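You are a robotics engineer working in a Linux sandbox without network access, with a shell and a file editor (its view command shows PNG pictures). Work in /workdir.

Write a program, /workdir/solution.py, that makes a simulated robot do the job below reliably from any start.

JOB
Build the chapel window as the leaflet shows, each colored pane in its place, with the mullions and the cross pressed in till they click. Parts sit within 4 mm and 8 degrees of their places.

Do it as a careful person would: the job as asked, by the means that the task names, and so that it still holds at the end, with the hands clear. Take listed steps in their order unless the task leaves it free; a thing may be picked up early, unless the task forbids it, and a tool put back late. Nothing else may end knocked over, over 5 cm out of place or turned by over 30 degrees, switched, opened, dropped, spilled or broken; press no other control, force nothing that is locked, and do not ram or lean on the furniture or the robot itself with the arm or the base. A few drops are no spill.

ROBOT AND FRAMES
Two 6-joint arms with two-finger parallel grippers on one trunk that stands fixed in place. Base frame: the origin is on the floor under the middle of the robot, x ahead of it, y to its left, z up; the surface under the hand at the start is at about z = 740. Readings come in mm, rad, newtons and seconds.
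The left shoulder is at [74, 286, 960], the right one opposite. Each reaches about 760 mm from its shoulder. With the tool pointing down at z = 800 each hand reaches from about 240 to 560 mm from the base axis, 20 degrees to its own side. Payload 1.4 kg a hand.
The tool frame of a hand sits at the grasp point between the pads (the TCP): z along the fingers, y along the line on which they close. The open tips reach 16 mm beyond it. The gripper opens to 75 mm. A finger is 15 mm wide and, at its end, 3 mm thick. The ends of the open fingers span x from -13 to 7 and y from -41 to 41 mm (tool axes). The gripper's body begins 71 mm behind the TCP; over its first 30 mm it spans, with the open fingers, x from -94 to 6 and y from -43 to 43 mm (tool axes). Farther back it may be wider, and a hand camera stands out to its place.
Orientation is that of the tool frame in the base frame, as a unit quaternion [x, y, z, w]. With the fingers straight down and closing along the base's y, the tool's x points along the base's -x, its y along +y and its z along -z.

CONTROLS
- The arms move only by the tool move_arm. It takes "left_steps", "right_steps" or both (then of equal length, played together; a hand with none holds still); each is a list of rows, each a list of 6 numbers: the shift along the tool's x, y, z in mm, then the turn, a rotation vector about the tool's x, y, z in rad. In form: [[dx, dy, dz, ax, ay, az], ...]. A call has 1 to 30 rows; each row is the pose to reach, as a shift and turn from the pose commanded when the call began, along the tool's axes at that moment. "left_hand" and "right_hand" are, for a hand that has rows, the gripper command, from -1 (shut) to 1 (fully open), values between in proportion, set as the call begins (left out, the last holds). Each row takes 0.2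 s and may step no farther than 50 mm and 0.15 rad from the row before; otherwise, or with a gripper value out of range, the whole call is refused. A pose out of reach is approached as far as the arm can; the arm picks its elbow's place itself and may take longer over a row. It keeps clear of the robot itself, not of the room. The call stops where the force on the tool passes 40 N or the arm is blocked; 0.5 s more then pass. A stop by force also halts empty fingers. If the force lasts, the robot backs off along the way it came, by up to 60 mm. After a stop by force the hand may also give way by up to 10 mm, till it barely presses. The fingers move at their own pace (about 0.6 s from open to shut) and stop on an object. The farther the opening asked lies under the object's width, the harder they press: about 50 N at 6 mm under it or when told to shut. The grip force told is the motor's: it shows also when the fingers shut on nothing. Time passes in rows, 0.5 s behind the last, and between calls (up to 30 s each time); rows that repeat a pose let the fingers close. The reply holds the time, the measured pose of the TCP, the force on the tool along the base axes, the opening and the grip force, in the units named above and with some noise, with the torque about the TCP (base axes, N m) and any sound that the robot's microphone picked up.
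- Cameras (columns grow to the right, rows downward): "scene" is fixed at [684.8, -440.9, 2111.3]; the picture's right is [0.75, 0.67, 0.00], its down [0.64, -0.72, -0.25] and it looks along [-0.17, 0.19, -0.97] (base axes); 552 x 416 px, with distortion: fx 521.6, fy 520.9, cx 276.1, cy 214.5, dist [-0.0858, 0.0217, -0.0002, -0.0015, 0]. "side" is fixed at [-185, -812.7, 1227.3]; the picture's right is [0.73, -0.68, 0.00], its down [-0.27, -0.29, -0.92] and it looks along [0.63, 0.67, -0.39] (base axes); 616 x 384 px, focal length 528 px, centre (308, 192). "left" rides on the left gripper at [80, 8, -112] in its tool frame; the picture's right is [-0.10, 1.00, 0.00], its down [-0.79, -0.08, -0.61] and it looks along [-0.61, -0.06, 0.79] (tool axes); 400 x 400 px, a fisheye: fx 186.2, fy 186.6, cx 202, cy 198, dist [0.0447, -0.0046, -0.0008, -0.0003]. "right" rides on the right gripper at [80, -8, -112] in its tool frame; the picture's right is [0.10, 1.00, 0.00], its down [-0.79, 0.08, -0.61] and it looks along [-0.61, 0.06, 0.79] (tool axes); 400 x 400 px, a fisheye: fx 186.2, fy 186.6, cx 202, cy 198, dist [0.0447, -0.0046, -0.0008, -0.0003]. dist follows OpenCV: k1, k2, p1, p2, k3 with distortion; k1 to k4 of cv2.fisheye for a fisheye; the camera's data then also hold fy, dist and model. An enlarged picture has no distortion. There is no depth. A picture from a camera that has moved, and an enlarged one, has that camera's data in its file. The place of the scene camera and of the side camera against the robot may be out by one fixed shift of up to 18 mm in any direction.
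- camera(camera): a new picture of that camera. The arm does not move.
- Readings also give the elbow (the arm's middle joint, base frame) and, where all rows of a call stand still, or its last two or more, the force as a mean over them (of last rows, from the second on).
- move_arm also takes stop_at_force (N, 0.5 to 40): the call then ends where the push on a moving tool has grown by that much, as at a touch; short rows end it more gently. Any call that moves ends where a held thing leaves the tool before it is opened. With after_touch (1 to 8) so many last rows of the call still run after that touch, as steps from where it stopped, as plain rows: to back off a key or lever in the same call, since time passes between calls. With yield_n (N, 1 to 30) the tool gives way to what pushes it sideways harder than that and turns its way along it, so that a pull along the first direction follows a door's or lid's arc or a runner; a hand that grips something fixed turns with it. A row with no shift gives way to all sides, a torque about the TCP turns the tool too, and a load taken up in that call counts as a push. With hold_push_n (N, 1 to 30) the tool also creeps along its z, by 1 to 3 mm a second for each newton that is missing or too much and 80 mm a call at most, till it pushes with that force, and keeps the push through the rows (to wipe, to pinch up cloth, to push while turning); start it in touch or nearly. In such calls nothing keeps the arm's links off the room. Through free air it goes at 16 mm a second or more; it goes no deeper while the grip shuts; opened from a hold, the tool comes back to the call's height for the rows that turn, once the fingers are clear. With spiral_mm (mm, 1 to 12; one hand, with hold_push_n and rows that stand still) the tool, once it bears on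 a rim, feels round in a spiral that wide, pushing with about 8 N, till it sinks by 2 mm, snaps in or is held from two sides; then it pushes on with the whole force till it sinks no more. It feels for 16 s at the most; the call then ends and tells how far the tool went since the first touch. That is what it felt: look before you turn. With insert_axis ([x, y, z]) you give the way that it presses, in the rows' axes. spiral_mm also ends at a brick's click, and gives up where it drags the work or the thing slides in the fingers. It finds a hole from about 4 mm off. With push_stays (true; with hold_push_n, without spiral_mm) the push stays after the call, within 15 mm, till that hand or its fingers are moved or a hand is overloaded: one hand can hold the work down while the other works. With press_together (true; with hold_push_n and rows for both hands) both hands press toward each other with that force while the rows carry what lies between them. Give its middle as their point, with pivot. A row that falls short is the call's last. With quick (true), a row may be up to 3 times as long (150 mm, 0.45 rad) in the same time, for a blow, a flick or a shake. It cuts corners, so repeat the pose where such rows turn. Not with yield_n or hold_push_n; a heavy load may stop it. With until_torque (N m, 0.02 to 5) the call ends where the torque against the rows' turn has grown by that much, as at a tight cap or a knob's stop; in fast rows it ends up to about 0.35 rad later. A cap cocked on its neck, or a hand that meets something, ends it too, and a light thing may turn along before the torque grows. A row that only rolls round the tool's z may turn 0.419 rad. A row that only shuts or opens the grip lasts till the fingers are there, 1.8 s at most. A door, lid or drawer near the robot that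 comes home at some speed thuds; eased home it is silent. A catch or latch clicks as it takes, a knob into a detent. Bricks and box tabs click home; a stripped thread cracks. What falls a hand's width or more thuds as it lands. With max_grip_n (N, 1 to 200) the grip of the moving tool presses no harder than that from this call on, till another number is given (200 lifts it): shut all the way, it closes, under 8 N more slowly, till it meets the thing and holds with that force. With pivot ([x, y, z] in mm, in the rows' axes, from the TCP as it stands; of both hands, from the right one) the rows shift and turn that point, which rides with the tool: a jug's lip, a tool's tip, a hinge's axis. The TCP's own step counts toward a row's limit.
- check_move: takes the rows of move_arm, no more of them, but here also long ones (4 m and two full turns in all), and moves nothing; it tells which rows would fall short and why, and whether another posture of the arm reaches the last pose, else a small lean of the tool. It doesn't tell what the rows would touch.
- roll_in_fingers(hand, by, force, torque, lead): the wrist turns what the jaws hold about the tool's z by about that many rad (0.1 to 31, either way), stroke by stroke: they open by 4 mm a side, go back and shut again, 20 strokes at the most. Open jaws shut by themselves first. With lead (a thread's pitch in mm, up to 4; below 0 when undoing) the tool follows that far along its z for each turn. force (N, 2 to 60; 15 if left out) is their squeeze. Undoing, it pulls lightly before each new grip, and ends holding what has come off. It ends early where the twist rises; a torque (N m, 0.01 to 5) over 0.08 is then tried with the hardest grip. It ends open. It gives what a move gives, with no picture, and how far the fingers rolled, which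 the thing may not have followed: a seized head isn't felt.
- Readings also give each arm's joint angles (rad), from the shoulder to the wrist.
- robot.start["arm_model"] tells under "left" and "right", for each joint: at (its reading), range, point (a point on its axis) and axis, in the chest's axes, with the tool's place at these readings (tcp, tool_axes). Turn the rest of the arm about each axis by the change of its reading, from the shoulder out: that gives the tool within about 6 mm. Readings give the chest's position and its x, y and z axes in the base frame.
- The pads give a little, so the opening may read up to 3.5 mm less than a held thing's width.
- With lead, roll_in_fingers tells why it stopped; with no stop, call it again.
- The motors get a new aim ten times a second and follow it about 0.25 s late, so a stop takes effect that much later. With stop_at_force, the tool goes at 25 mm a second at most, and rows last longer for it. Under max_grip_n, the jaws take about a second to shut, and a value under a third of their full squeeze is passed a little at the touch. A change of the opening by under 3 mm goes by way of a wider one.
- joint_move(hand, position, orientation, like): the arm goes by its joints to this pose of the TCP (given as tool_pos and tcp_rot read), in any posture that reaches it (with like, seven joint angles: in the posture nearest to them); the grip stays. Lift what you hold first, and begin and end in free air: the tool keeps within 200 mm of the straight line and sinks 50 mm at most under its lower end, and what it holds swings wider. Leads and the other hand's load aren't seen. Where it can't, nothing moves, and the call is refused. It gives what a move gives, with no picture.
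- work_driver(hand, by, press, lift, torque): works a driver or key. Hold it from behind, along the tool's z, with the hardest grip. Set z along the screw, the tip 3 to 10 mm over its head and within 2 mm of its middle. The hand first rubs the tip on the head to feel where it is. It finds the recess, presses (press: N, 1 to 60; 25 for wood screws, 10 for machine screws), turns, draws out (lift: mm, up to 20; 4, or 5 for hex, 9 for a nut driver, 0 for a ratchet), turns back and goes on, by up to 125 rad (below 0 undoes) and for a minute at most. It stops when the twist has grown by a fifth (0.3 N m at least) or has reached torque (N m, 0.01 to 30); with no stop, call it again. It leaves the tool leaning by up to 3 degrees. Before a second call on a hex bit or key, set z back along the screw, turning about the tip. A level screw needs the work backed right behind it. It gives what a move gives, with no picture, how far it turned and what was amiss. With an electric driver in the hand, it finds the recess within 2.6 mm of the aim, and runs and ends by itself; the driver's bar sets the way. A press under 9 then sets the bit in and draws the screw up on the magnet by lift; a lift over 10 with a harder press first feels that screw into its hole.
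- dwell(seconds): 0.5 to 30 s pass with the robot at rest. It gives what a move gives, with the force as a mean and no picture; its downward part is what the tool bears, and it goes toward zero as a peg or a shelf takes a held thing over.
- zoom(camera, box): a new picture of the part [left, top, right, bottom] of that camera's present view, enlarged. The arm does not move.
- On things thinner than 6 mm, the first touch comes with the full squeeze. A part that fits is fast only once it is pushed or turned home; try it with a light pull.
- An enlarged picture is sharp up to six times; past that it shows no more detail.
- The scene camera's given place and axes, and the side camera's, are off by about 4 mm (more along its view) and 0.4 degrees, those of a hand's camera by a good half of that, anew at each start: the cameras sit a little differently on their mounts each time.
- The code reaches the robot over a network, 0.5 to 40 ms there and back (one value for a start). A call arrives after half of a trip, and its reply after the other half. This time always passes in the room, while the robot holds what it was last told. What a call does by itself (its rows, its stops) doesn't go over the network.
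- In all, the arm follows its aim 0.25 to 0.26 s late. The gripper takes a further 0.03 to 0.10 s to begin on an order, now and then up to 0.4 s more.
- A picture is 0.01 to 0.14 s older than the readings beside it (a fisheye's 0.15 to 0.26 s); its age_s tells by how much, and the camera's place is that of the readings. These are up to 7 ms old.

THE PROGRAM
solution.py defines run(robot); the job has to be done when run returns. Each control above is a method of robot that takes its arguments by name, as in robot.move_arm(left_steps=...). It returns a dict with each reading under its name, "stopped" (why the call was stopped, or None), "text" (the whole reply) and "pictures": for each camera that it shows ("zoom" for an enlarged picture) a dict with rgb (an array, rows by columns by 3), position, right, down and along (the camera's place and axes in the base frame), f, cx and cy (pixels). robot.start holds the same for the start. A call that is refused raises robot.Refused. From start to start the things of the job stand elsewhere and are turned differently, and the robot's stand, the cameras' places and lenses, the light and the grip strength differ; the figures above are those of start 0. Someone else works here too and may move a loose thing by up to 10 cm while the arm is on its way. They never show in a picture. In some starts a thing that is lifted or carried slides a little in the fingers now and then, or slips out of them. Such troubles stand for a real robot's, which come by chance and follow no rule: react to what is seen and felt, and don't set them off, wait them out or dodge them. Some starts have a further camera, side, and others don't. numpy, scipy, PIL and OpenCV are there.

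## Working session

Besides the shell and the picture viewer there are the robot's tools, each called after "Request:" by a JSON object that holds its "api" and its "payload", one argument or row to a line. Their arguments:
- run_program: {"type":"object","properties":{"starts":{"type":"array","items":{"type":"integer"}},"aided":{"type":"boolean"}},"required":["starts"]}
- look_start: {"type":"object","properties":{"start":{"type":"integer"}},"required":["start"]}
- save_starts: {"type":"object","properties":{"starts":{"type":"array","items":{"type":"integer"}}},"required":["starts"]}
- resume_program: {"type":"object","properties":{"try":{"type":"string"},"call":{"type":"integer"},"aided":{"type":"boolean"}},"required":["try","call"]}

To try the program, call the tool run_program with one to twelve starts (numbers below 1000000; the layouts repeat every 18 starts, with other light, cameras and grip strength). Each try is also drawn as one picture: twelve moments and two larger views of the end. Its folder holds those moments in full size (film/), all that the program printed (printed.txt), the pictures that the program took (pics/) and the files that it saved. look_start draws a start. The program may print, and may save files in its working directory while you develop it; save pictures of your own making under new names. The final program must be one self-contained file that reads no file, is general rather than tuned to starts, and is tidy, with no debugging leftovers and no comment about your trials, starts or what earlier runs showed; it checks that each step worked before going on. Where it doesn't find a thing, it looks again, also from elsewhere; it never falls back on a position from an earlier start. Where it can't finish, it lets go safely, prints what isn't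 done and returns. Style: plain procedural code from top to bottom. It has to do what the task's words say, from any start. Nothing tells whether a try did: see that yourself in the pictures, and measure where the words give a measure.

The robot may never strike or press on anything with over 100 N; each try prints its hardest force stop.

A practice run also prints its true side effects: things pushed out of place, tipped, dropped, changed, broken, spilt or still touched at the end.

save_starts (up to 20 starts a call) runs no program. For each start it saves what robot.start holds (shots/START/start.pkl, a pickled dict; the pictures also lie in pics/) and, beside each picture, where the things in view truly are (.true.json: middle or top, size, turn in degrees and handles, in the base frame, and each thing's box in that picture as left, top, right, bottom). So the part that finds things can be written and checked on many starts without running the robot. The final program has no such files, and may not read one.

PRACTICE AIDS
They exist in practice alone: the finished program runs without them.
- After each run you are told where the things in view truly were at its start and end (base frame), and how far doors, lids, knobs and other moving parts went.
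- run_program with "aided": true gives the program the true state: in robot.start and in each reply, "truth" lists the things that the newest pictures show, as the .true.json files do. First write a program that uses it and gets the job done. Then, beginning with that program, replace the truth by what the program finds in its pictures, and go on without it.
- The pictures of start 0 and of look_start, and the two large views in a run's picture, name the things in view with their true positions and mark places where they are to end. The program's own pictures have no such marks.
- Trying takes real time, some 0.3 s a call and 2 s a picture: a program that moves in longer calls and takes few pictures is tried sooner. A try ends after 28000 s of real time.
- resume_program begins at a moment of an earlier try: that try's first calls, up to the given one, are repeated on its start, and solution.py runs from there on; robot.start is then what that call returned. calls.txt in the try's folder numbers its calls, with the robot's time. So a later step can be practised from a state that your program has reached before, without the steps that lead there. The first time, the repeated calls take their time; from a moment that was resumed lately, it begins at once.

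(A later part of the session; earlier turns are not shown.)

```bash
cd /workdir && cat src/p3_vision.py
```

```text
# ---------------------------------------------------------------- pictures

TABLE_TINT = np.array([-0.135, -0.085])
PAINTS = {"wood": (67, 16, 0.22, 0.7), "brown": (39, 14, 0.22, 0.9), "gold": (76, 14, 0.7, 9.0),
          "yellow": (82, 14, 0.7, 9.0), "red": (0, 20, 0.7, 9.0), "green": (140, 28, 0.4, 9.0),
          "blue": (-134, 25, 0.45, 9.0), "purple": (-58, 28, 0.35, 9.0), "table": (-148, 35, 0.085, 0.35)}
things = {}
casts = {}
chance = np.random.default_rng(0)


def tints(rgb):
    logs = np.log(rgb.astype(np.float32) + 6)
    return np.stack([logs[..., 0] - logs[..., 1], logs[..., 1] - logs[..., 2]], -1)


def make_view(camera, picture):
    pose = shift(*picture["position"])
    pose[:3, :3] = Rotation.from_matrix(np.array([picture[k] for k in ("right", "down", "along")]).T).as_matrix()
    return {"camera": camera, "pose": pose, "rgb": picture["rgb"].astype(np.float32), "maps": {},
            "focal": np.array([picture["f"], picture.get("fy", picture["f"])]),
            "centre": np.array([picture["cx"], picture["cy"]]),
            "fisheye": picture.get("model") == "fisheye", "dist": picture.get("dist", [0.0] * 5)}


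def project(view, points):
    local = (np.asarray(points) - view["pose"][:3, 3]) @ view["pose"][:3, :3]
    k = view["dist"]
    if view["fisheye"]:
        angle = np.arctan2(length(local[..., :2]), local[..., 2])[..., None]
        flat = unit(local[..., :2]) * angle * np.polyval([k[3], k[2], k[1], k[0], 1], angle ** 2)
    else:
        flat = local[..., :2] / np.maximum(local[..., 2:], 1.0)
        r2 = np.minimum(length(flat) ** 2, 2.0)[..., None]
        skew = np.array([k[3], k[2]])
        flat = flat * (np.polyval([k[4], k[1], k[0], 1], r2) + 2 * (flat @ skew)[..., None]) + r2 * skew
    return flat * view["focal"] + view["centre"] - 0.5


def in_picture(view, pixels, border=4):
    size = np.array(view["rgb"].shape[1::-1])
    inside = ((pixels > border) & (pixels < size - 1 - border)).all(-1)
    return inside & (length(pixels - size / 2) < 0.53 * size[0] - border) if view["fisheye"] else inside


def sample(image, pixels):
    """The image's values at an array of pixels, rows by columns by 2."""
    return cv2.remap(image, pixels.astype(np.float32), None, cv2.INTER_LINEAR, borderMode=cv2.BORDER_REPLICATE)


def learn_cast(view):
    """Take the camera's colour cast from the pale blue table."""
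    x, y = np.mgrid[230:620:6, -400:450:6].reshape(2, -1)
    pixels = project(view, np.stack([x, y, 0 * x + TABLE], -1))
    colours = sample(view["rgb"], pixels[None])[0][in_picture(view, pixels)]
    tint = tints(colours)
    pale = tint[(length(tint) < 0.33) & (colours.mean(-1) > 95)]
    casts[view["camera"]] = np.percentile(pale, 30, 0) - TABLE_TINT if len(pale) > 100 else np.zeros(2)


def ramp(values, low, high):
    return np.clip((values - low) / (high - low), 0, 1)


def paint_map(view, paint):
    """How well each pixel matches a paint, from 0 to 1."""
    maps = view["maps"]
    if not maps:
        smooth = cv2.GaussianBlur(view["rgb"], (0, 0), 0.7)
        tint = tints(smooth) - casts[view["camera"]] * ramp(smooth[..., 1:], 256, 225)
        tint[..., 0] = np.where((smooth[..., 0] > 246) & (tint[..., 1] > 0.15),
                                np.maximum(tint[..., 0], 0.45 * tint[..., 1]), tint[..., 0])
        maps.update(hue=np.arctan2(tint[..., 1], tint[..., 0]) / DEG, depth=length(tint),
                    light=np.log(view["rgb"].mean(-1) + 6))
    if paint not in maps:
        if paint == "white":
            shaded = 0.14 * ramp(maps["light"], 5.35, 5.1)
            match = (ramp(maps["depth"] - shaded, 0.18, 0.11) * ramp(maps["light"], 4.0, 4.4)
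                     * (1 - paint_map(view, "table")))
        elif paint == "tinted":
            match = np.max([paint_map(view, one) for one in PANE_PAINTS], 0)
        elif paint == "black":
            match = ramp(maps["depth"], 0.26, 0.16) * ramp(maps["light"], 4.7, 4.3)
        else:
            hue, width, low, high = PAINTS[paint]
            match = (ramp(abs((maps["hue"] - hue + 180) % 360 - 180), 1.3 * width, 0.7 * width)
                     * ramp(maps["depth"], 0.7 * low, 1.15 * low) * ramp(maps["depth"], 1.2 * high, 0.85 * high))
        maps[paint] = match.astype(np.float32)
    return maps[paint]


# ---------------------------------------------------------------- fitting shapes to pictures

def first_hits(origin, ends, among=None):
    """For rays from a point: where each first meets a known thing (1 at its end), and the paint there."""
    nearest, paints = np.full(len(ends), np.inf), np.full(len(ends), "", "U8")
    rays = unit(ends - origin)
    for thing in things.values() if among is None else among:
        back = inverse(thing["pose"])
        start = apply(back, [origin])[0]
        for part in SHAPES[thing["shape"]]["solids"]:
            middle = (part["points"].min(0) + part["points"].max(0)) / 2
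            towards = thing["pose"][:3, :3] @ (middle - start)
            near = np.flatnonzero(length(np.cross(rays, towards)) < length(part["points"] - middle).max())
            slope = (apply(back, ends[near]) - start) @ part["planes"][:, :3].T + 1e-12
            crossing = -(part["planes"][:, :3] @ start + part["planes"][:, 3]) / slope
            enter = np.where(slope < 0, crossing, -np.inf).max(1)
            hit = (enter < np.where(slope > 0, crossing, np.inf).min(1)) & (enter > 0) & (enter < nearest[near])
            nearest[near[hit]], paints[near[hit]] = enter[hit], part["paint"]
    return nearest, paints


def pick_rows(table, rows):
    return {key: column[rows] for key, column in table.items()}


def visible_edges(view, names, most=500):
    """Points on those edges of the named things that the view should show."""
    eye, tables = view["pose"][:3, 3], []
    for name in names:
        edges, pose = dict(SHAPES[things[name]["shape"]]["edges"]), things[name]["pose"]
        edges["at"] = apply(pose, edges["at"])
        edges.update({key: edges[key] @ pose[:3, :3].T for key in ("along", "first", "second")})
        tables.append(edges)
    edges = {key: np.concatenate([table[key] for table in tables]) for key in tables[0]}
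    ray = unit(edges["at"] - eye)
    first, second = ((ray * edges[key]).sum(-1) < 0 for key in ("first", "second"))
    sharp = (edges["first"] * edges["second"]).sum(-1) < 0.75
    wanted = np.choose(edges["kind"], [(first != second) | (first & sharp), first, first & ~second])
    edges["crease"] = (edges["kind"] == OUTLINE) & first & second
    outward = unit(np.cross(edges["along"], ray))
    lean = edges["second"] + edges["first"] * np.where(first & second, -1, 1)[:, None]
    edges["outward"] = outward * np.sign((outward * lean).sum(-1))[:, None]
    pixels = project(view, edges["at"])
    tangent = project(view, edges["at"] + edges["along"] * 0.1) - pixels
    across = project(view, edges["at"] + edges["outward"] * 0.1) - pixels
    normal = unit(tangent[:, ::-1] * [1, -1])
    edges["normal"] = normal * np.sign((normal * across).sum(-1))[:, None]
    edges["scale"] = abs((normal * across).sum(-1)) * 10 + 1e-6
    wanted &= in_picture(view, pixels) & (edges["from_end"] * length(tangent) * 10 > 1.2)
    rows = np.flatnonzero(wanted)
    cells = np.c_[pixels[rows] // 3, (edges["normal"][rows] * 1.2).round(), edges["crease"][rows]]
    rows = rows[np.sort(np.unique(cells, axis=0, return_index=True)[1])]
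    edges = pick_rows(edges, rows[::1 + len(rows) // (2 * most)])
    aside = edges["outward"] * (2.5 / edges["scale"])[:, None]
    slack = np.where(edges["kind"] == OUTLINE, 0.4, 5.0) / length(edges["at"] - eye)
    free = first_hits(eye, edges["at"])[0] > 1 - slack
    for side in (-1, 1):
        reach, paints = first_hits(eye, edges["at"] + side * aside)
        free &= (reach > 1 - slack - 3 * length(aside) / length(edges["at"] - eye)) | (paints == edges["paint"]) & (side < 0)
    edges["crease"] |= (edges["kind"] == OUTLINE) & (paints == edges["paint"])
    edges["channel"] = np.where(edges["kind"] == OUTLINE, edges["paint"], "light")
    rows = np.flatnonzero(free)
    return pick_rows(edges, rows[::1 + len(rows) // most])


def correction(twist, centre):
    return shift(*centre) @ from_step(twist) @ shift(*-centre)


def pixel_slopes(view, points, centre):
    """How the pixels of points move when the points shift, and turn about a centre."""
    pixels = project(view, points)
    moves = [np.broadcast_to(axis, points.shape) for axis in np.eye(3)]
    moves += [np.cross(axis, points - centre) for axis in np.eye(3)]
    sizes = [0.1] * 3 + [0.001] * 3
    return pixels, np.stack([(project(view, points + m * s) - pixels) / s for m, s in zip(moves, sizes)], -1)


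def outline_slope(view, channel, blur):
    """The gradient of a paint's map, scaled to about 1 at a clean outline."""
    if (channel, blur) not in view["maps"]:
        paint_map(view, "table")
        smooth = cv2.GaussianBlur(paint_map(view, channel), (0, 0), blur)
        slope = np.dstack(np.gradient(smooth)[::-1]) * 2.5 * blur
        view["maps"][channel, blur] = (slope / np.maximum(1, length(slope))[..., None]).astype(np.float32)
    return view["maps"][channel, blur]


def rough_fit(view, edges, centre, spread):
    """Search widely for the move, in units of the spread, that lays outlines on their paints."""
    rows = np.flatnonzero(~edges["crease"])
    edges = pick_rows(edges, rows[::1 + len(rows) // 250])
    if len(rows) < 10:
        return np.zeros(spread.shape[1])
    pixels, slopes = pixel_slopes(view, edges["at"], centre)
    slopes = slopes @ spread
    stiffness, axes = np.linalg.eigh(np.einsum("nia,nib->ab", slopes, slopes) / len(pixels))
    tries = chance.normal(size=(3000, len(axes))) * 1.3
    tries[0] = 0
    for blur in (5.0, 3.5, 2.5, 1.8, 1.3):
        moved = pixels + (tries @ slopes.reshape(-1, len(axes)).T).reshape(len(tries), -1, 2)
        score = -0.008 * (tries ** 2).sum(1)
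        for channel in np.unique(edges["channel"]):
            mine = edges["channel"] == channel
            slope = sample(outline_slope(view, channel, blur), moved[:, mine])
            score -= np.einsum("kni,ni->k", slope, edges["normal"][mine]) / len(pixels)
        best = tries[np.argsort(-score)[:25]]
        jitter = np.minimum(0.6, 0.4 * blur / np.sqrt(abs(stiffness) + 1e-9))
        tries = np.vstack([best, best.repeat(32, 0) + (chance.normal(size=(800, len(axes))) * jitter) @ axes.T])
    return best[0]


def edge_offsets(view, edges, pixels, reach):
    """Along each normal: how far off the likeliest edge lies, and how clear it is (0 to 1)."""
    steps = np.arange(-reach - 2, reach + 2.1, 0.5)
    line = pixels[:, None] + steps[:, None] * edges["normal"][:, None]
    beside = (edges["normal"][:, ::-1] * [1, -1])[:, None]
    colour = sum(sample(view["rgb"], line + k * beside) for k in (-1, 0, 1)) / 3
    change = colour[:, 5:-3] - colour[:, 3:-5]
    inner, outer = np.log(colour[:, 1:-7] + 10), np.log(colour[:, 7:-1] + 10)
    match = np.zeros(line.shape[:2], np.float32)
    for paint in np.unique(edges["paint"]):
        match[edges["paint"] == paint] = sample(paint_map(view, paint), line[edges["paint"] == paint])
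    gate = np.where(edges["crease"][:, None], np.minimum(match[:, :-8], match[:, 8:]),
                    (0.15 + 0.85 * match[:, :-8]) * (1 - 0.6 * match[:, 8:]))
    gate = np.where(edges["kind"][:, None] == OUTLINE, gate, (change.sum(-1) < 0) * match[:, :-8] ** 0.3)
    size = length(change)
    clarity = ramp(length(outer - inner), 0.06, 0.35) * gate
    peak = (size[:, 1:-1] >= size[:, :-2]) & (size[:, 1:-1] > size[:, 2:])
    merit = peak * (clarity * np.sqrt(size) * np.exp(-(steps[4:-4] / reach) ** 2))[:, 1:-1]
    rows, k = np.arange(len(pixels)), merit.argmax(1) + 1
    before, here, after = size[rows, k - 1], size[rows, k], size[rows, k + 1]
    offsets = steps[k + 4] + 0.25 * np.clip((after - before) / (2 * here - before - after + 1e-6), -1, 1)
    return offsets, clarity[rows, k] * (merit.max(1) > 0)


def move_things(names, move):
    for name in names:
        things[name]["pose"] = move @ things[name]["pose"]


def fit(names, views, centre, spread, search=True):
    """Find the rigid move that lays the named things on the pictures.

    The columns of spread are the moves (shift, turn about centre) to be expected. Gives the move,
    the share of the outline that was found again, and the spread that is left.
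    """
    amount, move, found, information = np.zeros(spread.shape[1]), np.eye(4), 0.0, np.eye(spread.shape[1])
    if search:
        amount = rough_fit(views[0], visible_edges(views[0], names), centre, spread)
    for count, reaches in enumerate([(4, 3, 2)] + [(6, 4, 3)] * (len(views) > 1) + [(2, 2)]):
        move = correction(spread @ amount, centre)
        move_things(names, move)
        seen = [(view, visible_edges(view, names)) for view in (views if count else views[:1])]
        move_things(names, inverse(move))
        seen = [(view, edges, apply(inverse(move), edges["at"])) for view, edges in seen if len(edges["at"]) > 5]
        if not seen:
            return np.eye(4), 0.0, spread
        for reach in reaches:
            rows = []
            for view, edges, points in seen:
                twist = spread @ amount
                pixels, slopes = pixel_slopes(view, apply(correction(twist, centre), points), centre + twist[:3])
                offsets, clarity = edge_offsets(view, edges, pixels, reach)
                noise = np.hypot(0.3, 0.15 * edges["scale"])
                weight = clarity * np.where(edges["crease"], 0.3, 1) * min(1, 60 / len(points))
                rows.append((np.einsum("ni,nia->na", edges["normal"], slopes) @ spread, offsets, noise, weight,
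                             clarity, edges["crease"]))
            slopes, offsets, noise, weight, clarity, crease = map(np.concatenate, zip(*rows))
            change = np.zeros(len(amount))
            for loose in (2 * reach, reach, 2, 2):
                trust = weight / noise ** 2 / (1 + ((offsets - slopes @ change) / (loose * noise)) ** 2) ** 2
                information = np.eye(len(amount)) + (slopes.T * trust) @ slopes
                change = np.linalg.solve(information, (slopes.T * trust) @ offsets - amount)
            amount = amount + change
            close = abs(offsets - slopes @ change) < 0.4 + 2 * noise
            found = (close & (clarity > 0.3) & ~crease).sum() / max(12, (~crease).sum())
    return correction(spread @ amount, centre), found, spread @ np.linalg.cholesky(np.linalg.inv(information))


# ---------------------------------------------------------------- searching the table

CELL = 3.0


def footprint(members):
    """Probe points for a group of things at the origin: on its top, and on a ring round it."""
    points = np.vstack([apply(m["pose"], SHAPES[m["shape"]]["points"]) for m in members])
    half = int(abs(points[:, :2]).max() / CELL) + 6
    x, y = np.mgrid[-half:half + 1, -half:half + 1].reshape(2, -1) * CELL
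    reach, paints = first_hits(np.array([0, 0, 1e6]), np.stack([x, y, 0 * x], -1), members)
    heights = np.where(np.isfinite(reach), (1 - reach) * 1e6, 0)
    inside = np.isfinite(reach).reshape(2 * half + 1, -1)
    away = cv2.distanceTransform((~inside).astype(np.uint8), cv2.DIST_L2, 3).ravel() * CELL
    layers = {}
    for paint in set(paints) & {"white", *PAINTS}:
        levels = np.where(paints == paint, (heights / 12).round(), -1)
        share = (paints == paint).sum() ** 0.5 / sum((paints == p).sum() ** 0.5 for p in set(paints) - {""})
        for level in np.unique(levels[levels >= 0]):
            chosen = levels == level
            layers[paint, heights[chosen].mean()] = (np.c_[x, y][chosen], share / (paints == paint).sum())
    ring = (away > 4) & (away < 13)
    main = SHAPES[members[0]["shape"]]["solids"][0]["paint"]
    layers[main, 0.4 * min(points[:, 2].max(), 24) + 0.01] = (np.c_[x, y][ring], -1 / ring.sum())
    return layers, int(half * 1.42)


def likely_places(view, members, area, yaws, count):
    """The places on the table, within an area, where the picture looks most like the group."""
    layers, half = footprint(members)
    x, y = np.meshgrid(np.arange(area[0], area[1], CELL), np.arange(area[2], area[3], CELL), indexing="ij")
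    wide_x, wide_y = np.meshgrid(area[0] + np.arange(-half, len(x) + half) * CELL,
                                 area[2] + np.arange(-half, x.shape[1] + half) * CELL, indexing="ij")
    flats = {}
    for paint, height in layers:
        pixels = project(view, np.stack([wide_x, wide_y, 0 * wide_x + TABLE + height], -1))
        flats[paint, height] = np.where(in_picture(view, pixels, 0), sample(paint_map(view, paint), pixels), 0.3)
    best, best_yaw = np.full(x.shape, -1.0), np.zeros(x.shape)
    for yaw in yaws:
        score = 0
        for key, (probes, weight) in layers.items():
            kernel = np.zeros((2 * half + 1,) * 2, np.float32)
            np.add.at(kernel, tuple((probes @ turn(Z, yaw)[:2, :2].T / CELL).round().astype(int).T + half), weight)
            score += cv2.matchTemplate(flats[key].astype(np.float32), kernel, cv2.TM_CCORR)
        best_yaw, best = np.where(score > best, yaw, best_yaw), np.maximum(score, best)
    places = []
    for _ in range(count):
        k = np.unravel_index(best.argmax(), best.shape)
        places.append((best[k], on_table(x[k], y[k], best_yaw[k])))
        best[np.hypot(x - x[k], y - y[k]) < 0.5 * half * CELL] = -1
    return places
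```

```bash
cd /workdir && cat src/p4_move.py src/p5_plan.py
```

```text
# ---------------------------------------------------------------- moving the arms

LAG = np.array([7.0, 27.5, 18.5, 22.0, 16.3, 12.7]) / 1000
SAG = np.array([0.0, -4.0, -3.0, 0.0, 0.0, 0.0]) / 1000
PLAY = np.array([4.5, 1.6, 0.0, 0.0, 3.0, 2.3]) / 1000
STIFFNESS = np.array([80, 80, 80, 10, 10, 10]) * 1000.0
JOINT_CHOICES = np.array(list(itertools.product((0, 1), repeat=6)))
arms = {}


class Trouble(Exception):
    """A step did not work out."""


def read_joints(reply, hand):
    """The joint angles as read, sharpened by the finer reading of the tool's place."""
    joints = np.delete(reply[hand + "_joint angles"], 2)
    place = tool_at(hand, joints)[:3, 3]
    slopes = jacobian(hand, joints, place)[:3]
    return joints + slopes.T @ np.linalg.solve(slopes @ slopes.T + 125 ** 2 * np.eye(3), reply[hand + "_tool_pos"] - place)


def make_arm(robot, hand):
    joints = read_joints(robot.start, hand)
    camera = make_view(hand, robot.start["pictures"][hand])["pose"]
    return SimpleNamespace(robot=robot, hand=hand, aim=joints, adrift=True, link=joints, offset=np.zeros(6),
                           lag=LAG.copy(), sag=SAG.copy(), mount=inverse(tool_at(hand, joints)) @ camera,
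                           held=None, grip=None, heard=[])


def follow_arm(arm):
    """Put the model of the hand, and what it holds, where the arm truly is."""
    arm.joints = arm.link + arm.offset
    arm.tool = tool_at(arm.hand, arm.joints)
    for part, side in (("palm", 0), ("finger+", 1), ("finger-", -1)):
        things[f"{arm.hand} {part}"] = {"shape": part, "pose": arm.tool @ shift(y=side * arm.opening / 2),
                                        "base": arm.hand}
    if arm.held:
        things[arm.held]["pose"] = arm.tool @ arm.grip


def note(reply):
    for hand, arm in arms.items():
        arm.read = read_joints(reply, hand)
        arm.link = np.clip(arm.link, arm.read - PLAY, arm.read + PLAY)
        arm.opening, arm.force = reply[hand + "_opening"], np.array(reply[hand + "_ft_force"])
        arm.heard.append(str(reply.get("heard", "")))
        follow_arm(arm)
    return reply


def effort(hand, path):
    """How many rows of move_arm each leg of a path of joint angles takes."""
    poses = tool_at(hand, path)
    steps = step_between(poses[:-1], poses[1:])
    return np.maximum(length(steps[:, :3]) / 40, length(steps[:, 3:]) / 0.09)


def send(arm, aims, **options):
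    """Command one set of joint angles after another."""
    aims = np.vstack([arm.aim, np.clip(aims, LOWEST, HIGHEST)])
    aims = np.vstack([np.linspace(a, b, int(rows) + 2)[1:] for a, b, rows in zip(aims, aims[1:], effort(arm.hand, aims))])
    for first in range(0, len(aims), 30):
        rows = step_between(tool_at(arm.hand, arm.aim), tool_at(arm.hand, aims[first:first + 30]))
        reply = note(arm.robot.move_arm(**{arm.hand + "_steps": rows.tolist()}, **options))
        arm.aim = aims[first:first + 30][-1]
        if reply["stopped"] or any("out of reach" in key for key in reply):
            arm.aim, arm.adrift = arm.read, True
            raise Trouble(f"the {arm.hand} arm stopped: {reply['stopped'] or 'out of reach'}")


def resync(arm):
    """After a stop the commanded pose is unknown: set it anew, in free air."""
    if arm.adrift:
        pose = tool_at(arm.hand, arm.read)
        note(arm.robot.joint_move(hand=arm.hand, position=pose[:3, 3].tolist(),
                                  orientation=Rotation.from_matrix(pose[:3, :3]).as_quat().tolist(),
                                  like=np.insert(arm.read, 2, 0).tolist()))
        arm.aim, arm.adrift = joints_for(arm.hand, pose), False


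def bearing(arm, push=0.0):
    """What the soft joints must be told beyond their angles, to bear what is held and push it down."""
    if not arm.held:
        return arm.sag
    thing = things[arm.held]
    lift = WEIGHTS.get(thing["shape"], 0.0) - push
    return arm.sag + jacobian(arm.hand, arm.joints, thing["pose"][:3, 3])[2] * lift / STIFFNESS


def drive(arm, path, push=0.0, learn=False, **options):
    """Go along true joint angles, leading each joint by the friction that holds it back."""
    if np.isnan(path).any():
        raise Trouble(f"the {arm.hand} arm does not reach")
    place, way, aims = arm.link, np.zeros(6), []
    for goal in np.array(path) - arm.offset:
        moves = abs(goal - place) > 0.0005
        way, place = np.where(moves, np.sign(goal - place), way), np.where(moves, goal, place)
        aims.append(np.where(way, place + way * (arm.lag + PLAY), arm.read))
    first_way = np.sign(aims[0] - arm.read)
    rest = np.where(way, place + way * PLAY, arm.read)
    take_up = arm.read + 0.8 * first_way * arm.lag
    send(arm, np.array([take_up, *aims, aims[-1], aims[-1], rest]) + bearing(arm, push), **options)
    if learn:
        short = np.clip(rest - arm.read, -0.008, 0.008) * abs(way)
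        arm.lag = np.clip(arm.lag + 0.25 * short * way, 0.6 * LAG, 1.6 * LAG)
        arm.sag = arm.sag + 0.25 * short


def eased(hand, corners, pace=1.0):
    """Joint angles along a path with corners, starting and ending gently."""
    fine = np.vstack([np.linspace(a, b, 8, endpoint=False) for a, b in zip(corners, corners[1:])] + [corners[-1]])
    done = np.r_[0, np.cumsum(effort(hand, fine) + 1e-9)]
    parts = np.linspace(0, np.pi, int(1.6 * done[-1] / pace) + 5)[1:]
    return np.stack([np.interp(done[-1] * (1 - np.cos(parts)) / 2, done, column) for column in fine.T], -1)


def slide(arm, goal, pace=0.4):
    """Take the tool to a pose in a straight line."""
    step = step_between(arm.tool, goal)
    corners = joints_for(arm.hand, np.array([arm.tool @ from_step(step * part) for part in np.linspace(0, 1, 7)]))
    if np.isnan(corners).any():
        raise Trouble(f"the {arm.hand} arm does not reach")
    drive(arm, eased(arm.hand, corners, pace))


def settle(arm, goal, tip, within, turn_within=0.012, learn=True):
    """Nudge a few joints at a time till a point of the tool (tip, in its frame) is where the goal puts it."""
    scale = np.repeat([1 / within, 1 / turn_within], 3) * [1, 1, 0.5, 1, 1, 1]
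    for _ in range(8):
        here, there = apply(arm.tool, [tip])[0], apply(goal, [tip])[0]
        miss = np.r_[there - here, Rotation.from_matrix(goal[:3, :3] @ arm.tool[:3, :3].T).as_rotvec()] * scale
        if max(length(miss[:3]), length(miss[3:])) < 1:
            return
        slopes = (jacobian(arm.hand, arm.joints, here) * scale[:, None]) * JOINT_CHOICES[1:, None]
        nudges = np.linalg.pinv(slopes) @ miss
        left = length(miss - np.einsum("kij,kj->ki", slopes, nudges)) ** 2 + (slopes ** 2).sum((1, 2)) * 0.0012 ** 2
        drive(arm, arm.joints + np.linspace(0, 1, 4)[1:, None] * nudges[left.argmin()], learn=learn)


def finger_order(arm, opening):
    return {} if opening is None else {arm.hand + "_hand": float(np.clip(opening / 37.5 - 1, -1, 1))}


def set_fingers(arm, opening):
    send(arm, [arm.aim] * 4, **finger_order(arm, opening))


# ---------------------------------------------------------------- planning

PARKED = np.array([-1.25, 0.0, 1.3, 1.2, 1.57, 0.0])
FINGER_BALLS = [(x, side * thick, z, radius, side)
                for z, inner, count, thick, radius in [(14.5, -7.5, 3, 1.5, 1.5), (8, -12, 4, 2, 2.5), (2, -16, 4, 2.5, 3.5),
                                                       (-5, -21, 5, 3, 4.5), (-13, -25, 5, 4, 6), (-23, -31, 4, 6, 9),
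                                                       (-35, -38, 4, 9, 13), (-52, -52, 3, 13, 18)]
                for x in np.linspace(inner, 6 - thick, count) for side in (1, -1)]
BODY_BALLS = [(x, y, -94, 32, 0) for x in (-72, -44, -16) for y in (-28, 0, 28)] + [
    (-44, 0, -130, 42, 0), (-44, 0, -166, 45, 0), (80, 0, -112, 30, 0), (50, 0, -125, 22, 0), (20, 0, -135, 22, 0)]
BALLS = np.array(FINGER_BALLS + BODY_BALLS)


def kind_of(name):
    return things[name]["shape"].split()[-1]


def gaps(centres, radii, ignore):
    """How far balls are from the table and the known things, up to 40 mm."""
    radii = np.broadcast_to(radii, centres.shape[:-1])
    room = np.minimum(centres[..., 2] - TABLE - radii, 40)
    for name, thing in things.items():
        if name not in ignore and thing["base"] not in ignore:
            form = SHAPES[thing["shape"]]
            corners = apply(thing["pose"], form["points"])
            near = np.maximum(corners.min(0) - centres, centres - corners.max(0)).max(-1) - radii < room
            local = apply(inverse(thing["pose"]), centres[near])
            for part in form["solids"]:
                outside = (local @ part["planes"][:, :3].T + part["planes"][:, 3]).max(-1, initial=-1e3)
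                room[near] = np.minimum(room[near], outside - radii[near])
    return room


def clearance(hand, joints, opening, load=np.zeros((0, 3)), ignore=()):
    """The room round hand, forearm and load (points in the tool's frame) for each set of joint angles."""
    frames = links(hand, joints)
    on_tool = np.vstack([BALLS[:, :3] + BALLS[:, 4:] * [0, opening / 2, 0], load])
    forearm = [(x, 0, 60) for x in (65, 125, 185, 245)]
    centres = np.concatenate([apply(frames[-1], on_tool), apply(frames[2], forearm)], -2)
    return gaps(centres, np.r_[BALLS[:, 3], np.zeros(len(load)), [45] * 4], [hand, *ignore]).min(-1)


def load_of(arm):
    if not arm.held:
        return np.zeros((0, 3))
    points = SHAPES[things[arm.held]["shape"]]["edges"]["at"]
    return apply(arm.grip, points[::1 + len(points) // 70])


def route(arm, goal):
    """Corners of a path of joint angles that keeps clear, and rather high."""
    start, best, least = arm.joints, None, np.inf
    ends = clearance(arm.hand, np.array([start, goal]), arm.opening, load_of(arm))
    for scatter in (0.0, 0.1, 0.2, 0.35, 0.5, 0.5, 0.7, 0.7):
        parts = np.sort(chance.beta(0.6, 0.6, (40, 2, 1)), 1)
        vias = start + (goal - start) * parts + chance.normal(size=(40, 2, 6)) * scatter
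        rises = chance.uniform(0, 150, (40, 1)) * (np.arange(40) > 0)[:, None]
        vias = joints_for(arm.hand, shift(z=rises) @ tool_at(arm.hand, vias))
        for via in vias[leeway(vias).min(1) > 0][:20]:
            corners = np.array([start, *via, goal])
            rows = effort(arm.hand, corners)
            if rows.sum() > least:
                continue
            path = np.vstack([np.linspace(a, b, int(2 * n) + 3) for a, b, n in zip(corners, corners[1:], rows)])
            tools = tool_at(arm.hand, path)
            way = np.r_[0, np.cumsum(length(np.diff(tools[:, :3, 3], axis=0)))]
            wanted = np.minimum(22, np.minimum(ends[0] - 2 + 0.15 * way, ends[1] - 2 + 0.15 * (way[-1] - way)))
            room = clearance(arm.hand, path, arm.opening, load_of(arm))
            lowest = apply(tools, np.vstack([[0, 0, 16], load_of(arm)]))[..., 2].min(1)
            cost = rows.sum() * (1 + ramp(lowest, 915, 800).mean() + ramp(room, 40, 15).mean())
            if (room > wanted).all() and cost < least:
                best, least = corners, cost
        if best is not None:
            return best
    raise Trouble(f"there is no free way for the {arm.hand} arm")


def travel(arm, goal, opening=None):
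    """Go to joint angles through free air, with the other arm out of the way."""
    other = arms[OTHER[arm.hand]]
    if goal is not PARKED and abs(other.joints - PARKED).max() > 0.2:
        travel(other, PARKED)
    resync(arm)
    drive(arm, eased(arm.hand, route(arm, goal)), **finger_order(arm, opening))
    doubt(arm.hand, [0.003] * 6)


def viewpoint(arm, point, distance, swing=0.0):
    """Joint angles from which the hand's camera sees a point past the fingers, and their cost."""
    ahead = np.arctan2(point[1] - 300 * SIDE[arm.hand], point[0] - 60)
    yaw, tilt, far = (np.mgrid[-60:61:20, -20:51:10, 0:121:40].reshape(3, -1).T * [DEG, DEG, 1]).T
    poses = (shift(*point) @ turn(Z, ahead + yaw) @ turn(Y, -tilt) @ DOWN @ turn(Y, -16 * DEG)
             @ shift(z=-distance - far) @ turn(Y, 16 * DEG) @ shift(*-arm.mount[:3, 3]))
    joints = joints_for(arm.hand, poses)
    cost = abs(yaw - swing) + abs(tilt - 15 * DEG) + far / 80 + 3 * ramp(leeway(joints), 0.3, 0.05)
    rows = np.flatnonzero(leeway(joints) > 0.05)
    cost[leeway(joints) <= 0.05] = np.inf
    cost[rows[clearance(arm.hand, joints[rows], arm.opening) < 30]] = np.inf
    return joints[cost.argmin()], cost.min()


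# For each kind of part, the ways to hold it: the turn of the closing line from the part's y, the
# width, how low the finger tips go, where they stop if the part lies, the pad's height, and a cost.
GRIPS = {"light": [(0, 38, 7.5, 8, 10, 0.0)],
         "mullion": [(90, 16, 119, 9, 30, 0.0), (0, 18, 119, 8, 30, 0.15)],
         "pane": [(90, 56, 26, 2.5, 14, 0.0), (0, 5, 25, 0, 15, 0.3)],
         "gable": [(90, 28, 58.5, 8, 11, 0.0), (0, 30, 35, 0, 25, 0.15)],
         "cross": [(0, 10, 38, 0, 28, 0.0), (90, 38, 39, 5, 12, 0.1)]}
HALF_TURNS = turn(Z, np.array([0, np.pi]))
SYMMETRIES = {"light": turn(Z, np.arange(0, 360, 20) * DEG), "mullion": HALF_TURNS, "gable": HALF_TURNS,
              "cross": HALF_TURNS,
              "pane": np.concatenate([HALF_TURNS, HALF_TURNS @ shift(z=PANE_HEIGHT) @ turn(X, np.pi)])}


def grasps_for(yaw, width, floor, far_side, pad, cost):
    """Tool poses in the part's frame for one way to hold it, with their costs."""
    tilt = np.arange(-130, 131, 8) * DEG + 2 * DEG
    upright = np.clip(pad / 2 * np.tan(np.clip(tilt - 20 * DEG, -1, 1)), -8, 8)
    lying = np.sign(tilt) * (far_side - 1 - 6.7 * abs(np.cos(tilt)))
    wanted = np.r_[abs(tilt) < 100 * DEG, (abs(tilt) > 40 * DEG) & (far_side > 0)]
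    tilt, across, extra = np.tile(tilt, 2)[wanted], np.r_[upright, lying][wanted], np.repeat([0, 0.8], len(tilt))[wanted]
    poses = (turn(Z, yaw * DEG) @ shift(across, 0, floor + 6.7 * abs(np.sin(tilt))) @ turn(Y, -tilt) @ DOWN
             @ shift(0.7, 0, -15.6))
    return poses, cost + extra + abs(tilt - 22 * DEG) + 3 * ramp(tilt, 0, -40 * DEG)


def working_costs(arm, tools, opening, rise):
    """How awkward it is to work at tool poses and straight above them; infinite where it can't be done."""
    joints = joints_for(arm.hand, shift(z=np.array([0, 0.3, 1])[:, None, None] * rise) @ tools)
    room = leeway(joints - arm.offset).min(0)
    costs = np.where(room > 0.05, 1.5 * ramp(room, 0.35, 0.05) ** 2, np.inf)
    costs[room > 0.05] += np.where(clearance(arm.hand, joints[:, room > 0.05], opening).min(0) > 0.2, 0, np.inf)
    return costs


def height_of(name, pose):
    return np.ptp(apply(pose, SHAPES[things[name]["shape"]]["points"])[:, 2])


def plan_move(name, start, place):
    """The best arm and grasp that take a part from a pose to a place, if any will do."""
    best, turns = SimpleNamespace(cost=np.inf), SYMMETRIES[kind_of(name)][:, None]
    at_rest, end = things[name]["pose"], place_pose(place, place.release)
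    for arm, grip in itertools.product(arms.values(), GRIPS[kind_of(name)]):
        grasps, costs = grasps_for(*grip)
        things[name]["pose"] = start
        taking = working_costs(arm, start @ turns @ grasps, min(75, grip[1] + 14), 55)
        things[name]["pose"] = end
        leaving = working_costs(arm, end @ turns @ grasps, grip[1] + 10, 55) if np.isfinite(taking).any() else taking
        costs = costs + taking.min(0) + leaving.min(0)
        k = costs.argmin()
        if costs[k] < best.cost:
            first, second = turns[taking[:, k].argmin(), 0], turns[leaving[:, k].argmin(), 0]
            best = SimpleNamespace(cost=costs[k], name=name, arm=arm, width=grip[1], grasp=first @ grasps[k],
                                   place=place, twist=second @ inverse(first))
    things[name]["pose"] = at_rest
    return best


def place_pose(place, rise=0.0):
    return shift(z=rise) @ (things[place.on]["pose"] if place.on else np.eye(4)) @ place.pose
```

```bash
cd /workdir && cat src/p6_look.py src/p7_job.py hooks.py e3.py build.py
```

```text
# ---------------------------------------------------------------- keeping track of things and arms

belief = SimpleNamespace(slots={}, cover=np.zeros((0, 0)))
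TABLE_AREA = (200, 760, -600, 700)


def doubt(key, spread):
    """Grow the uncertainty of an arm's joint offsets or of a thing's pose."""
    if key not in belief.slots:
        belief.slots[key] = len(belief.cover) + np.arange(6)
        belief.cover = np.pad(belief.cover, (0, 6))
    rows = belief.slots[key]
    belief.cover[rows, rows] += np.square(spread)


def group(base):
    """A thing and all that stands on it."""
    return [name for name, thing in things.items() if thing["base"] == base]


def picture(arm):
    view = make_view(arm.hand, arm.robot.camera(camera=arm.hand)["pictures"][arm.hand])
    view["pose"] = arm.tool @ arm.mount
    return view


def close_up(arm, view, points):
    """An enlarged picture of the part of a hand's view that holds the points."""
    pixels = project(view, points)
    half = np.clip(np.ptp(pixels, axis=0).max() / 2 + 8, 34, 110)
    middle = np.clip((pixels.min(0) + pixels.max(0)) / 2, half + 20, 380 - half)
    box = np.r_[middle - half, middle + half].tolist()
    zoom = make_view(arm.hand, arm.robot.zoom(camera=arm.hand, box=box)["pictures"]["zoom"])
    zoom["pose"] = view["pose"]
    return zoom


def sight(arm, base, views, turns=(0.0,), enough=0.5):
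    """Fit a group to a hand's pictures, and share the correction between the things and the arms."""
    names, before, centre = group(base), things[base]["pose"], things[base]["pose"][:3, 3]
    doubt(arm.hand, [0.001] * 6)
    slopes = np.zeros((6, len(belief.cover)))
    slopes[:, belief.slots[base]] = np.eye(6)
    slopes[:, belief.slots[arm.hand]] = -jacobian(arm.hand, arm.joints, centre)
    expected = slopes @ belief.cover @ slopes.T + np.diag([0.5] * 3 + [0.001] * 3) ** 2
    fits = []
    for angle in turns:
        flip = before @ turn(Z, angle) @ inverse(before)
        move_things(names, flip)
        fits.append((*fit(names, views, centre, np.linalg.cholesky(expected)), flip))
        move_things(names, inverse(flip))
    move, found, left, flip = max(fits, key=lambda result: result[1])
    if found < enough:
        return False
    move_things(names, flip)
    seen_from = inverse(move @ things[base]["pose"]) @ arm.tool
    gain = belief.cover @ slopes.T @ inverse(expected)
    change = gain @ step_between(shift(*centre), move @ shift(*centre))
    belief.cover += gain @ (left @ left.T - expected) @ gain.T
    for key, rows in belief.slots.items():
        if key in arms:
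            arms[key].offset = arms[key].offset + change[rows]
        elif group(key):
            move_things(group(key), correction(change[rows], things[key]["pose"][:3, 3]))
    exact = joints_for(arm.hand, things[base]["pose"] @ seen_from) - arm.link
    arm.offset = exact if abs(exact - arm.offset).max() < 0.03 else arm.offset
    follow_arm(arm)
    for view in views:
        view["pose"] = arm.tool @ arm.mount
    return True


def refit(name, views, pivot, spread, enough=0.4):
    """Fit one part alone, free to shift and to turn about a point of its own."""
    pose = things[name]["pose"]
    axes = np.kron(np.eye(2), pose[:3, :3])
    move, found, _ = fit([name], views, apply(pose, [pivot])[0], axes * spread)
    if found >= enough:
        things[name]["pose"] = move @ pose
    return found >= enough


def find_mount(arm, view):
    """Correct the camera's place on the hand by where it sees the fingers."""
    names = [arm.hand + " finger+", arm.hand + " finger-"]
    move, found, _ = fit(names, [view], arm.tool[:3, 3], np.eye(6)[:, :3] * 2.5)
    if found > 0.5:
        arm.mount = inverse(move @ arm.tool) @ arm.tool @ arm.mount


# ---------------------------------------------------------------- finding the things

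def rider(shape_name, pose):
    return {"shape": shape_name, "pose": pose}


KIT = {
    "plinth": {},
    "pane rack": {f"pane {k + 1}": rider("tinted pane", shift(x, y, RACK_FLOOR)) for k, (x, y) in enumerate(PANE_SLOTS)},
    "mullion rack": {f"mullion {k + 1}": rider("mullion", shift(x, y, RACK_FLOOR)) for k, (x, y) in enumerate(RACK_SOCKETS)},
    "gable": {},
    "holder": {"cross": rider("cross", shift(z=RACK_FLOOR))},
    "light 1": {},
    "light 2": {},
}
LOOK_ALIKE_TURNS = {"plinth": (0, np.pi), "holder": (0, np.pi / 2)}


def places_for(base, view, count):
    """Where a picture may show a thing with what stands on it, leaving out places that are taken."""
    back = inverse(things[base]["pose"])
    members = [rider(things[name]["shape"], back @ things[name]["pose"]) for name in group(base)]
    yaws = [0.0] if kind_of(base) == "light" else np.arange(0, 180, 15 if base == "holder" else 5) * DEG
    places = [pose for _, pose in likely_places(view, members, TABLE_AREA, yaws, count + 4)]
    return [pose for pose in places if gaps(apply(pose, [(0, 0, 12)]), 0, [base, *SIDE])[0] > 5][:count]


def set_down(base, pose):
    move_things(group(base), pose @ inverse(things[base]["pose"]))


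def scene_view(robot):
    return make_view("scene", robot.camera(camera="scene")["pictures"]["scene"])


def look_over(point, distance=290, swing=0.0):
    """Take a picture of a point with the hand that gets there best."""
    free = [arm for arm in arms.values() if not arm.held]
    arm = min(free, key=lambda arm: viewpoint(arm, point, distance, swing)[1] + abs(point[1] - 300 * SIDE[arm.hand]) / 300)
    joints, cost = viewpoint(arm, point, distance, swing)
    if not np.isfinite(cost):
        raise Trouble("no hand gets a view of the place")
    travel(arm, joints)
    return arm, picture(arm)


def confirm(base):
    """Check from near by that a thing is about where it is believed to be."""
    doubt(base, [10, 10, 0, 0, 0, 0 if kind_of(base) == "light" else 0.06 + 0.15 * (base == "holder")])
    for swing in (0.0, 0.7):
        arm, view = look_over(things[base]["pose"][:3, 3] + [0, 0, 30], swing=swing)
        if sight(arm, base, [view], LOOK_ALIKE_TURNS.get(base, (0,))):
            return arm, view
    return None


def name_panes(view):
    """Tell by its paint which pane stands in each slot of the rack."""
    paints = [paint for row in PANE_ROWS for paint in row]
    names = list(KIT["pane rack"])
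    probes = [(x, 0, z) for x in range(-22, 23, 4) for z in (28, 33, 38)]
    pixels = np.array([project(view, apply(things[name]["pose"], probes)) for name in names])
    match = np.array([sample(paint_map(view, paint), pixels).mean(1) for paint in paints])
    for k, slot in zip(*linear_sum_assignment(-match)):
        things[names[slot]]["shape"] = paints[k] + " pane"
    return match[linear_sum_assignment(-match)]


def survey(robot):
    """Find the kit: roughly from above, with the arms parked, and then from near by."""
    for hand in SIDE:
        arms[hand] = make_arm(robot, hand)
        doubt(hand, [0.02, 0.02, 0.02, 0.04, 0.04, 0.04])
    things["shelf"] = {"shape": "shelf", "pose": np.eye(4), "base": "shelf"}
    note(robot.start)
    for arm in arms.values():
        view = make_view(arm.hand, robot.start["pictures"][arm.hand])
        learn_cast(view)
        find_mount(arm, view)
        travel(arm, PARKED)
    view = scene_view(robot)
    learn_cast(view)
    for base, riders in KIT.items():
        things[base] = {"shape": base.rstrip(" 12"), "pose": np.eye(4), "base": base}
        things.update({name: dict(part, base=base) for name, part in riders.items()})
        doubt(base, [0] * 6)
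        set_down(base, places_for(base, view, 1)[0])
    for base in KIT:
        seen = confirm(base)
        print(base, seen is not None)
        if base == "pane rack":
            print(name_panes(seen[1]))


# ---------------------------------------------------------------- handling a part

def outline_of(name):
    return apply(things[name]["pose"], SHAPES[things[name]["shape"]]["points"])


def inspect(arm, name):
    """Look at a part that stands ahead of the hand."""
    view, base = picture(arm), things[name]["base"]
    if not sight(arm, base, [view]):
        raise Trouble(f"the {base} is not where it was")
    if base != name and not refit(name, [view], (0, 0, 8), [0.8, 0.6, 0.1, 0.02, 0.01, 0.02]):
        raise Trouble(f"{name} is not in the {base}")


def check_grip(arm, views, slack=1.0):
    """See how the held part sits in the fingers."""
    pivot = apply(inverse(arm.grip), [(0, 0, 5)])[0]
    if not refit(arm.held, views, pivot, np.array([1.5, 1.5, 1.5, 0.03, 0.03, 0.03]) * slack):
        raise Trouble(f"{arm.held} is not seen in the hand")
    arm.grip = inverse(arm.tool) @ things[arm.held]["pose"]


def pick(move):
    arm, name = move.arm, move.name

    def goal(rise=0.0):
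        return shift(z=rise) @ things[name]["pose"] @ move.grasp

    above = outline_of(name)[:, 2].max() - apply(goal(), [(6, 0, 16)])[0, 2] + 18
    travel(arm, joints_for(arm.hand, goal(above)), min(75, move.width + 14))
    inspect(arm, name)
    settle(arm, goal(above - 5), TIPS, 2.5, 0.03)
    slide(arm, goal(3))
    settle(arm, goal(), TIPS, 1.0, 0.02)
    set_fingers(arm, 0)
    say("closed", arm.opening, step_between(goal(), arm.tool))
    if not -4.5 < arm.opening - move.width < 3:
        raise Trouble(f"the fingers did not close on {name}")
    arm.held, arm.grip = name, shift(y=step_between(goal(), arm.tool)[1]) @ inverse(arm.tool) @ things[name]["pose"]
    things[name]["base"] = arm.hand
    slide(arm, shift(z=45) @ arm.tool)
    check_grip(arm, [picture(arm)])


def put(move):
    arm, name, place = move.arm, move.name, move.place

    def goal(rise):
        return place_pose(place, rise) @ move.twist @ inverse(arm.grip)

    def miss():
        return apply(inverse(place_pose(place) @ move.twist) @ things[name]["pose"], [foot])[0] - foot

    def foot_in_tool():
        return apply(arm.grip, [foot])[0]

    foot = apply(inverse(move.twist), [(0, 0, 0)])[0]
    travel(arm, joints_for(arm.hand, goal(place.entry + 22)))
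    view = picture(arm)
    check_grip(arm, [view])
    if not sight(arm, "plinth", [view]):
        raise Trouble("the plinth is not where it was")
    for attempt in range(4):
        settle(arm, goal(place.entry + 6), foot_in_tool(), 1.5)
        view = picture(arm)
        views = [view, close_up(arm, view, apply(place_pose(place, place.entry), circle(20, 0, corners=8)))]
        check_grip(arm, views, 0.5)
        sight(arm, "plinth", views)
        say("hover", miss() - [0, 0, place.entry])
        for rise in (2.0, -1.0, -4.0):
            settle(arm, goal(max(place.entry + rise, -0.5)), foot_in_tool(), 0.7 if rise > -2 else 1.2, learn=rise > 0)
            say("at", rise, miss() - [0, 0, place.entry], arm.force)
        if miss()[2] < place.entry - 2.5:
            break
    else:
        raise Trouble(f"{name} does not go in")
    slide(arm, goal(place.release))
    say("down", miss(), arm.force)
    if place.force:
        arm.heard.clear()
        for push in np.arange(3, place.force + 1, 3):
            drive(arm, [joints_for(arm.hand, goal(-1))], push)
            say("push", push, miss(), step_between(goal(0), arm.tool)[3:] / DEG, arm.force, arm.heard[-1])
            if "click" in "".join(arm.heard):
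                break
        drive(arm, [arm.joints])
    arm.held = None
    things[name].update(base="plinth", pose=place_pose(place) @ move.twist)
    set_fingers(arm, move.width + 10)
    slide(arm, shift(z=50) @ arm.tool)
    view = picture(arm)
    sight(arm, "plinth", [view])
    before = things[name]["pose"]
    refit(name, [view, close_up(arm, view, outline_of(name))], (0, 0, 0), [1, 1, 3, 0.02, 0.02, 0.02])
    say("placed", name, step_between(before, things[name]["pose"]))


TIPS = (0, 0, 10)
RECESS_DEPTH, SOCKET_DEPTH, GABLE_DEPTH, BOSS_DEPTH = 6.0, 18.0, 10.0, 12.0
MULLION_TOP = PLINTH_TOP - SOCKET_DEPTH + MULLION_LENGTH


def leaflet():
    """The leaflet's steps in their order: the shape of the part, and its place."""
    def place(x, y, z, entry, release=0.0, force=0.0, on="plinth"):
        return SimpleNamespace(on=on, pose=shift(x, y, z), entry=entry, release=release, force=force)

    window = SOCKETS[0][1]
    steps = [("light", place(x, y, PLINTH_TOP - RECESS_DEPTH, RECESS_DEPTH, force=3)) for x, y in RECESSES]
    steps += [("mullion", place(x, y, PLINTH_TOP - SOCKET_DEPTH, SOCKET_DEPTH, force=30)) for x, y in SOCKETS]
    for row, paints in enumerate(PANE_ROWS):
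        z = PLINTH_TOP + row * PANE_HEIGHT
        steps += [(paint + " pane", place(x, window, z, MULLION_TOP - z, MULLION_TOP - z - 22))
                  for x, paint in zip((-64, 0, 64), paints)]
    steps.append(("gable", place(0, window, MULLION_TOP - GABLE_DEPTH, GABLE_DEPTH, force=6)))
    steps.append(("cross", place(0, 0, GABLE_TOP - BOSS_DEPTH, BOSS_DEPTH, force=30, on="gable")))
    return steps
# ---- development hooks
import pickle,time,sys,os
np.set_printoptions(precision=2,suppress=True,linewidth=220)
DEV=SimpleNamespace(pics=[],n=0,t0=time.time(),calls=0,last=None,truth={},log=open('dev.txt','w'),keep=True)
def say(*a):
    DEV.log.write('[%d %.0fs] '%(DEV.calls,time.time()-DEV.t0)+' '.join(str(x) for x in a)+'\n');DEV.log.flush()
def state(): return {k:dict(v) for k,v in things.items()}
def overlay(view,names,k=2):
    im=cv2.resize(view['rgb'].astype(np.uint8)[:,:,::-1],None,fx=k,fy=k,interpolation=cv2.INTER_CUBIC)
    e=visible_edges(view,names,900)
    if len(e['at']):
        u=project(view,e['at']);o,c=edge_offsets(view,e,u,2)
        for p,oo,cc,cr,sc in zip(u,o,c,e['crease'],e['scale']):
            good=cc>.3 and abs(oo)<.4+2*np.hypot(.3,.15*sc)
            cv2.circle(im,tuple(int(round(((x+.5)*k-.5)*8)) for x in p),7,((255,255,0) if good else (255,0,255)) if cr else ((0,255,0) if good else (0,0,255)),-1,cv2.LINE_AA,3)
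    return im
_fit=fit
def fit(names,views,centre,spread,search=True):
    st=state();r=_fit(names,views,centre,spread,search);DEV.n+=1
    tw=step_between(shift(*centre),r[0]@shift(*centre))
    say('  fit#%d'%DEV.n,names[0],len(views),'found %.2f'%r[1],'move',tw[:3].round(1),(tw[3:]/DEG).round(1))
    vs=[]
    for v in views:
        if 'id' not in v:
            v['id']=len(DEV.pics);DEV.pics.append(1);cv2.imwrite('view%03d.png'%v['id'],v['rgb'].astype(np.uint8)[:,:,::-1])
        vs.append({k:x for k,x in v.items() if k not in('rgb','maps')})
    with open('fits.pkl','ab') as f: pickle.dump(dict(n=DEV.n,names=names,views=vs,centre=centre,spread=spread,state=st,casts=dict(casts),result=r),f)
    return r
class Spy:
    def __init__(s,robot): s.r=robot;s.start=robot.start;s.Refused=robot.Refused
    def __getattr__(s,k):
        def f(**a):
            DEV.calls+=1;r=getattr(s.r,k)(**a)
            for t in r.get('truth') or []: DEV.truth.setdefault(t['name'],[]).append(t)
            if r.get('heard') or r.get('stopped'): say('   !!',k,r.get('heard'),r.get('stopped'))
            for key in r:
                if 'out of reach' in key: say('   !!',key,r[key])
            DEV.last=r;return r
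        return f
def guarded(f):
    def run(robot):
        import traceback
        try: f(Spy(robot))
        except BaseException: say(traceback.format_exc())
        pickle.dump({'state':state(),'truth':{k:v[-6:] for k,v in DEV.truth.items()}},open('end.pkl','wb'))
    return run
def checkpoint(k):
    A={h:{a:b for a,b in vars(x).items() if a!='robot'} for h,x in arms.items()}
    pickle.dump((state(),vars(belief),A,dict(casts),DEV.calls),open('ck%02d.pkl'%k,'wb'));say('checkpoint',k,'call',DEV.calls)
def resume(robot,path):
    st,b,A,c,DEV.calls=pickle.load(open(path,'rb'));things.update(st);vars(belief).update(b);casts.update(c)
    for h in A: arms[h]=SimpleNamespace(robot=robot,**A[h])
FROM=None
@guarded
def run(robot):
    if FROM: resume(robot,'/workdir/runs/%s/ck%02d.pkl'%FROM)
    else: survey(robot)
    for k,(shape_name,place) in enumerate(leaflet()):
        if FROM and k<FROM[1]: continue
        checkpoint(k)
        names=[n for n,t in things.items() if t['shape']==shape_name and t['base']!='plinth']
        t=time.time();move=min((plan_move(n,things[n]['pose'],place) for n in names),key=lambda m:m.cost)
        say('=====',shape_name,'cost %.2f'%move.cost,'%.1fs'%(time.time()-t))
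        if not np.isfinite(move.cost): continue
        say(move.name,move.arm.hand,move.width,'tilt %.0f'%(np.arccos(-move.grasp[2,2])/DEG))
        pick(move);put(move)
import glob,sys
def text(): return ''.join(open(f).read() for f in sorted(glob.glob('/workdir/src/p*.py')))
if __name__=='__main__':
    open('/workdir/lib.py','w').write(text())
    if len(sys.argv)>1:
        open('/workdir/solution.py','w').write(text()+''.join('\n\n'+open(f).read() for f in sys.argv[1:] if f!='final'))
```

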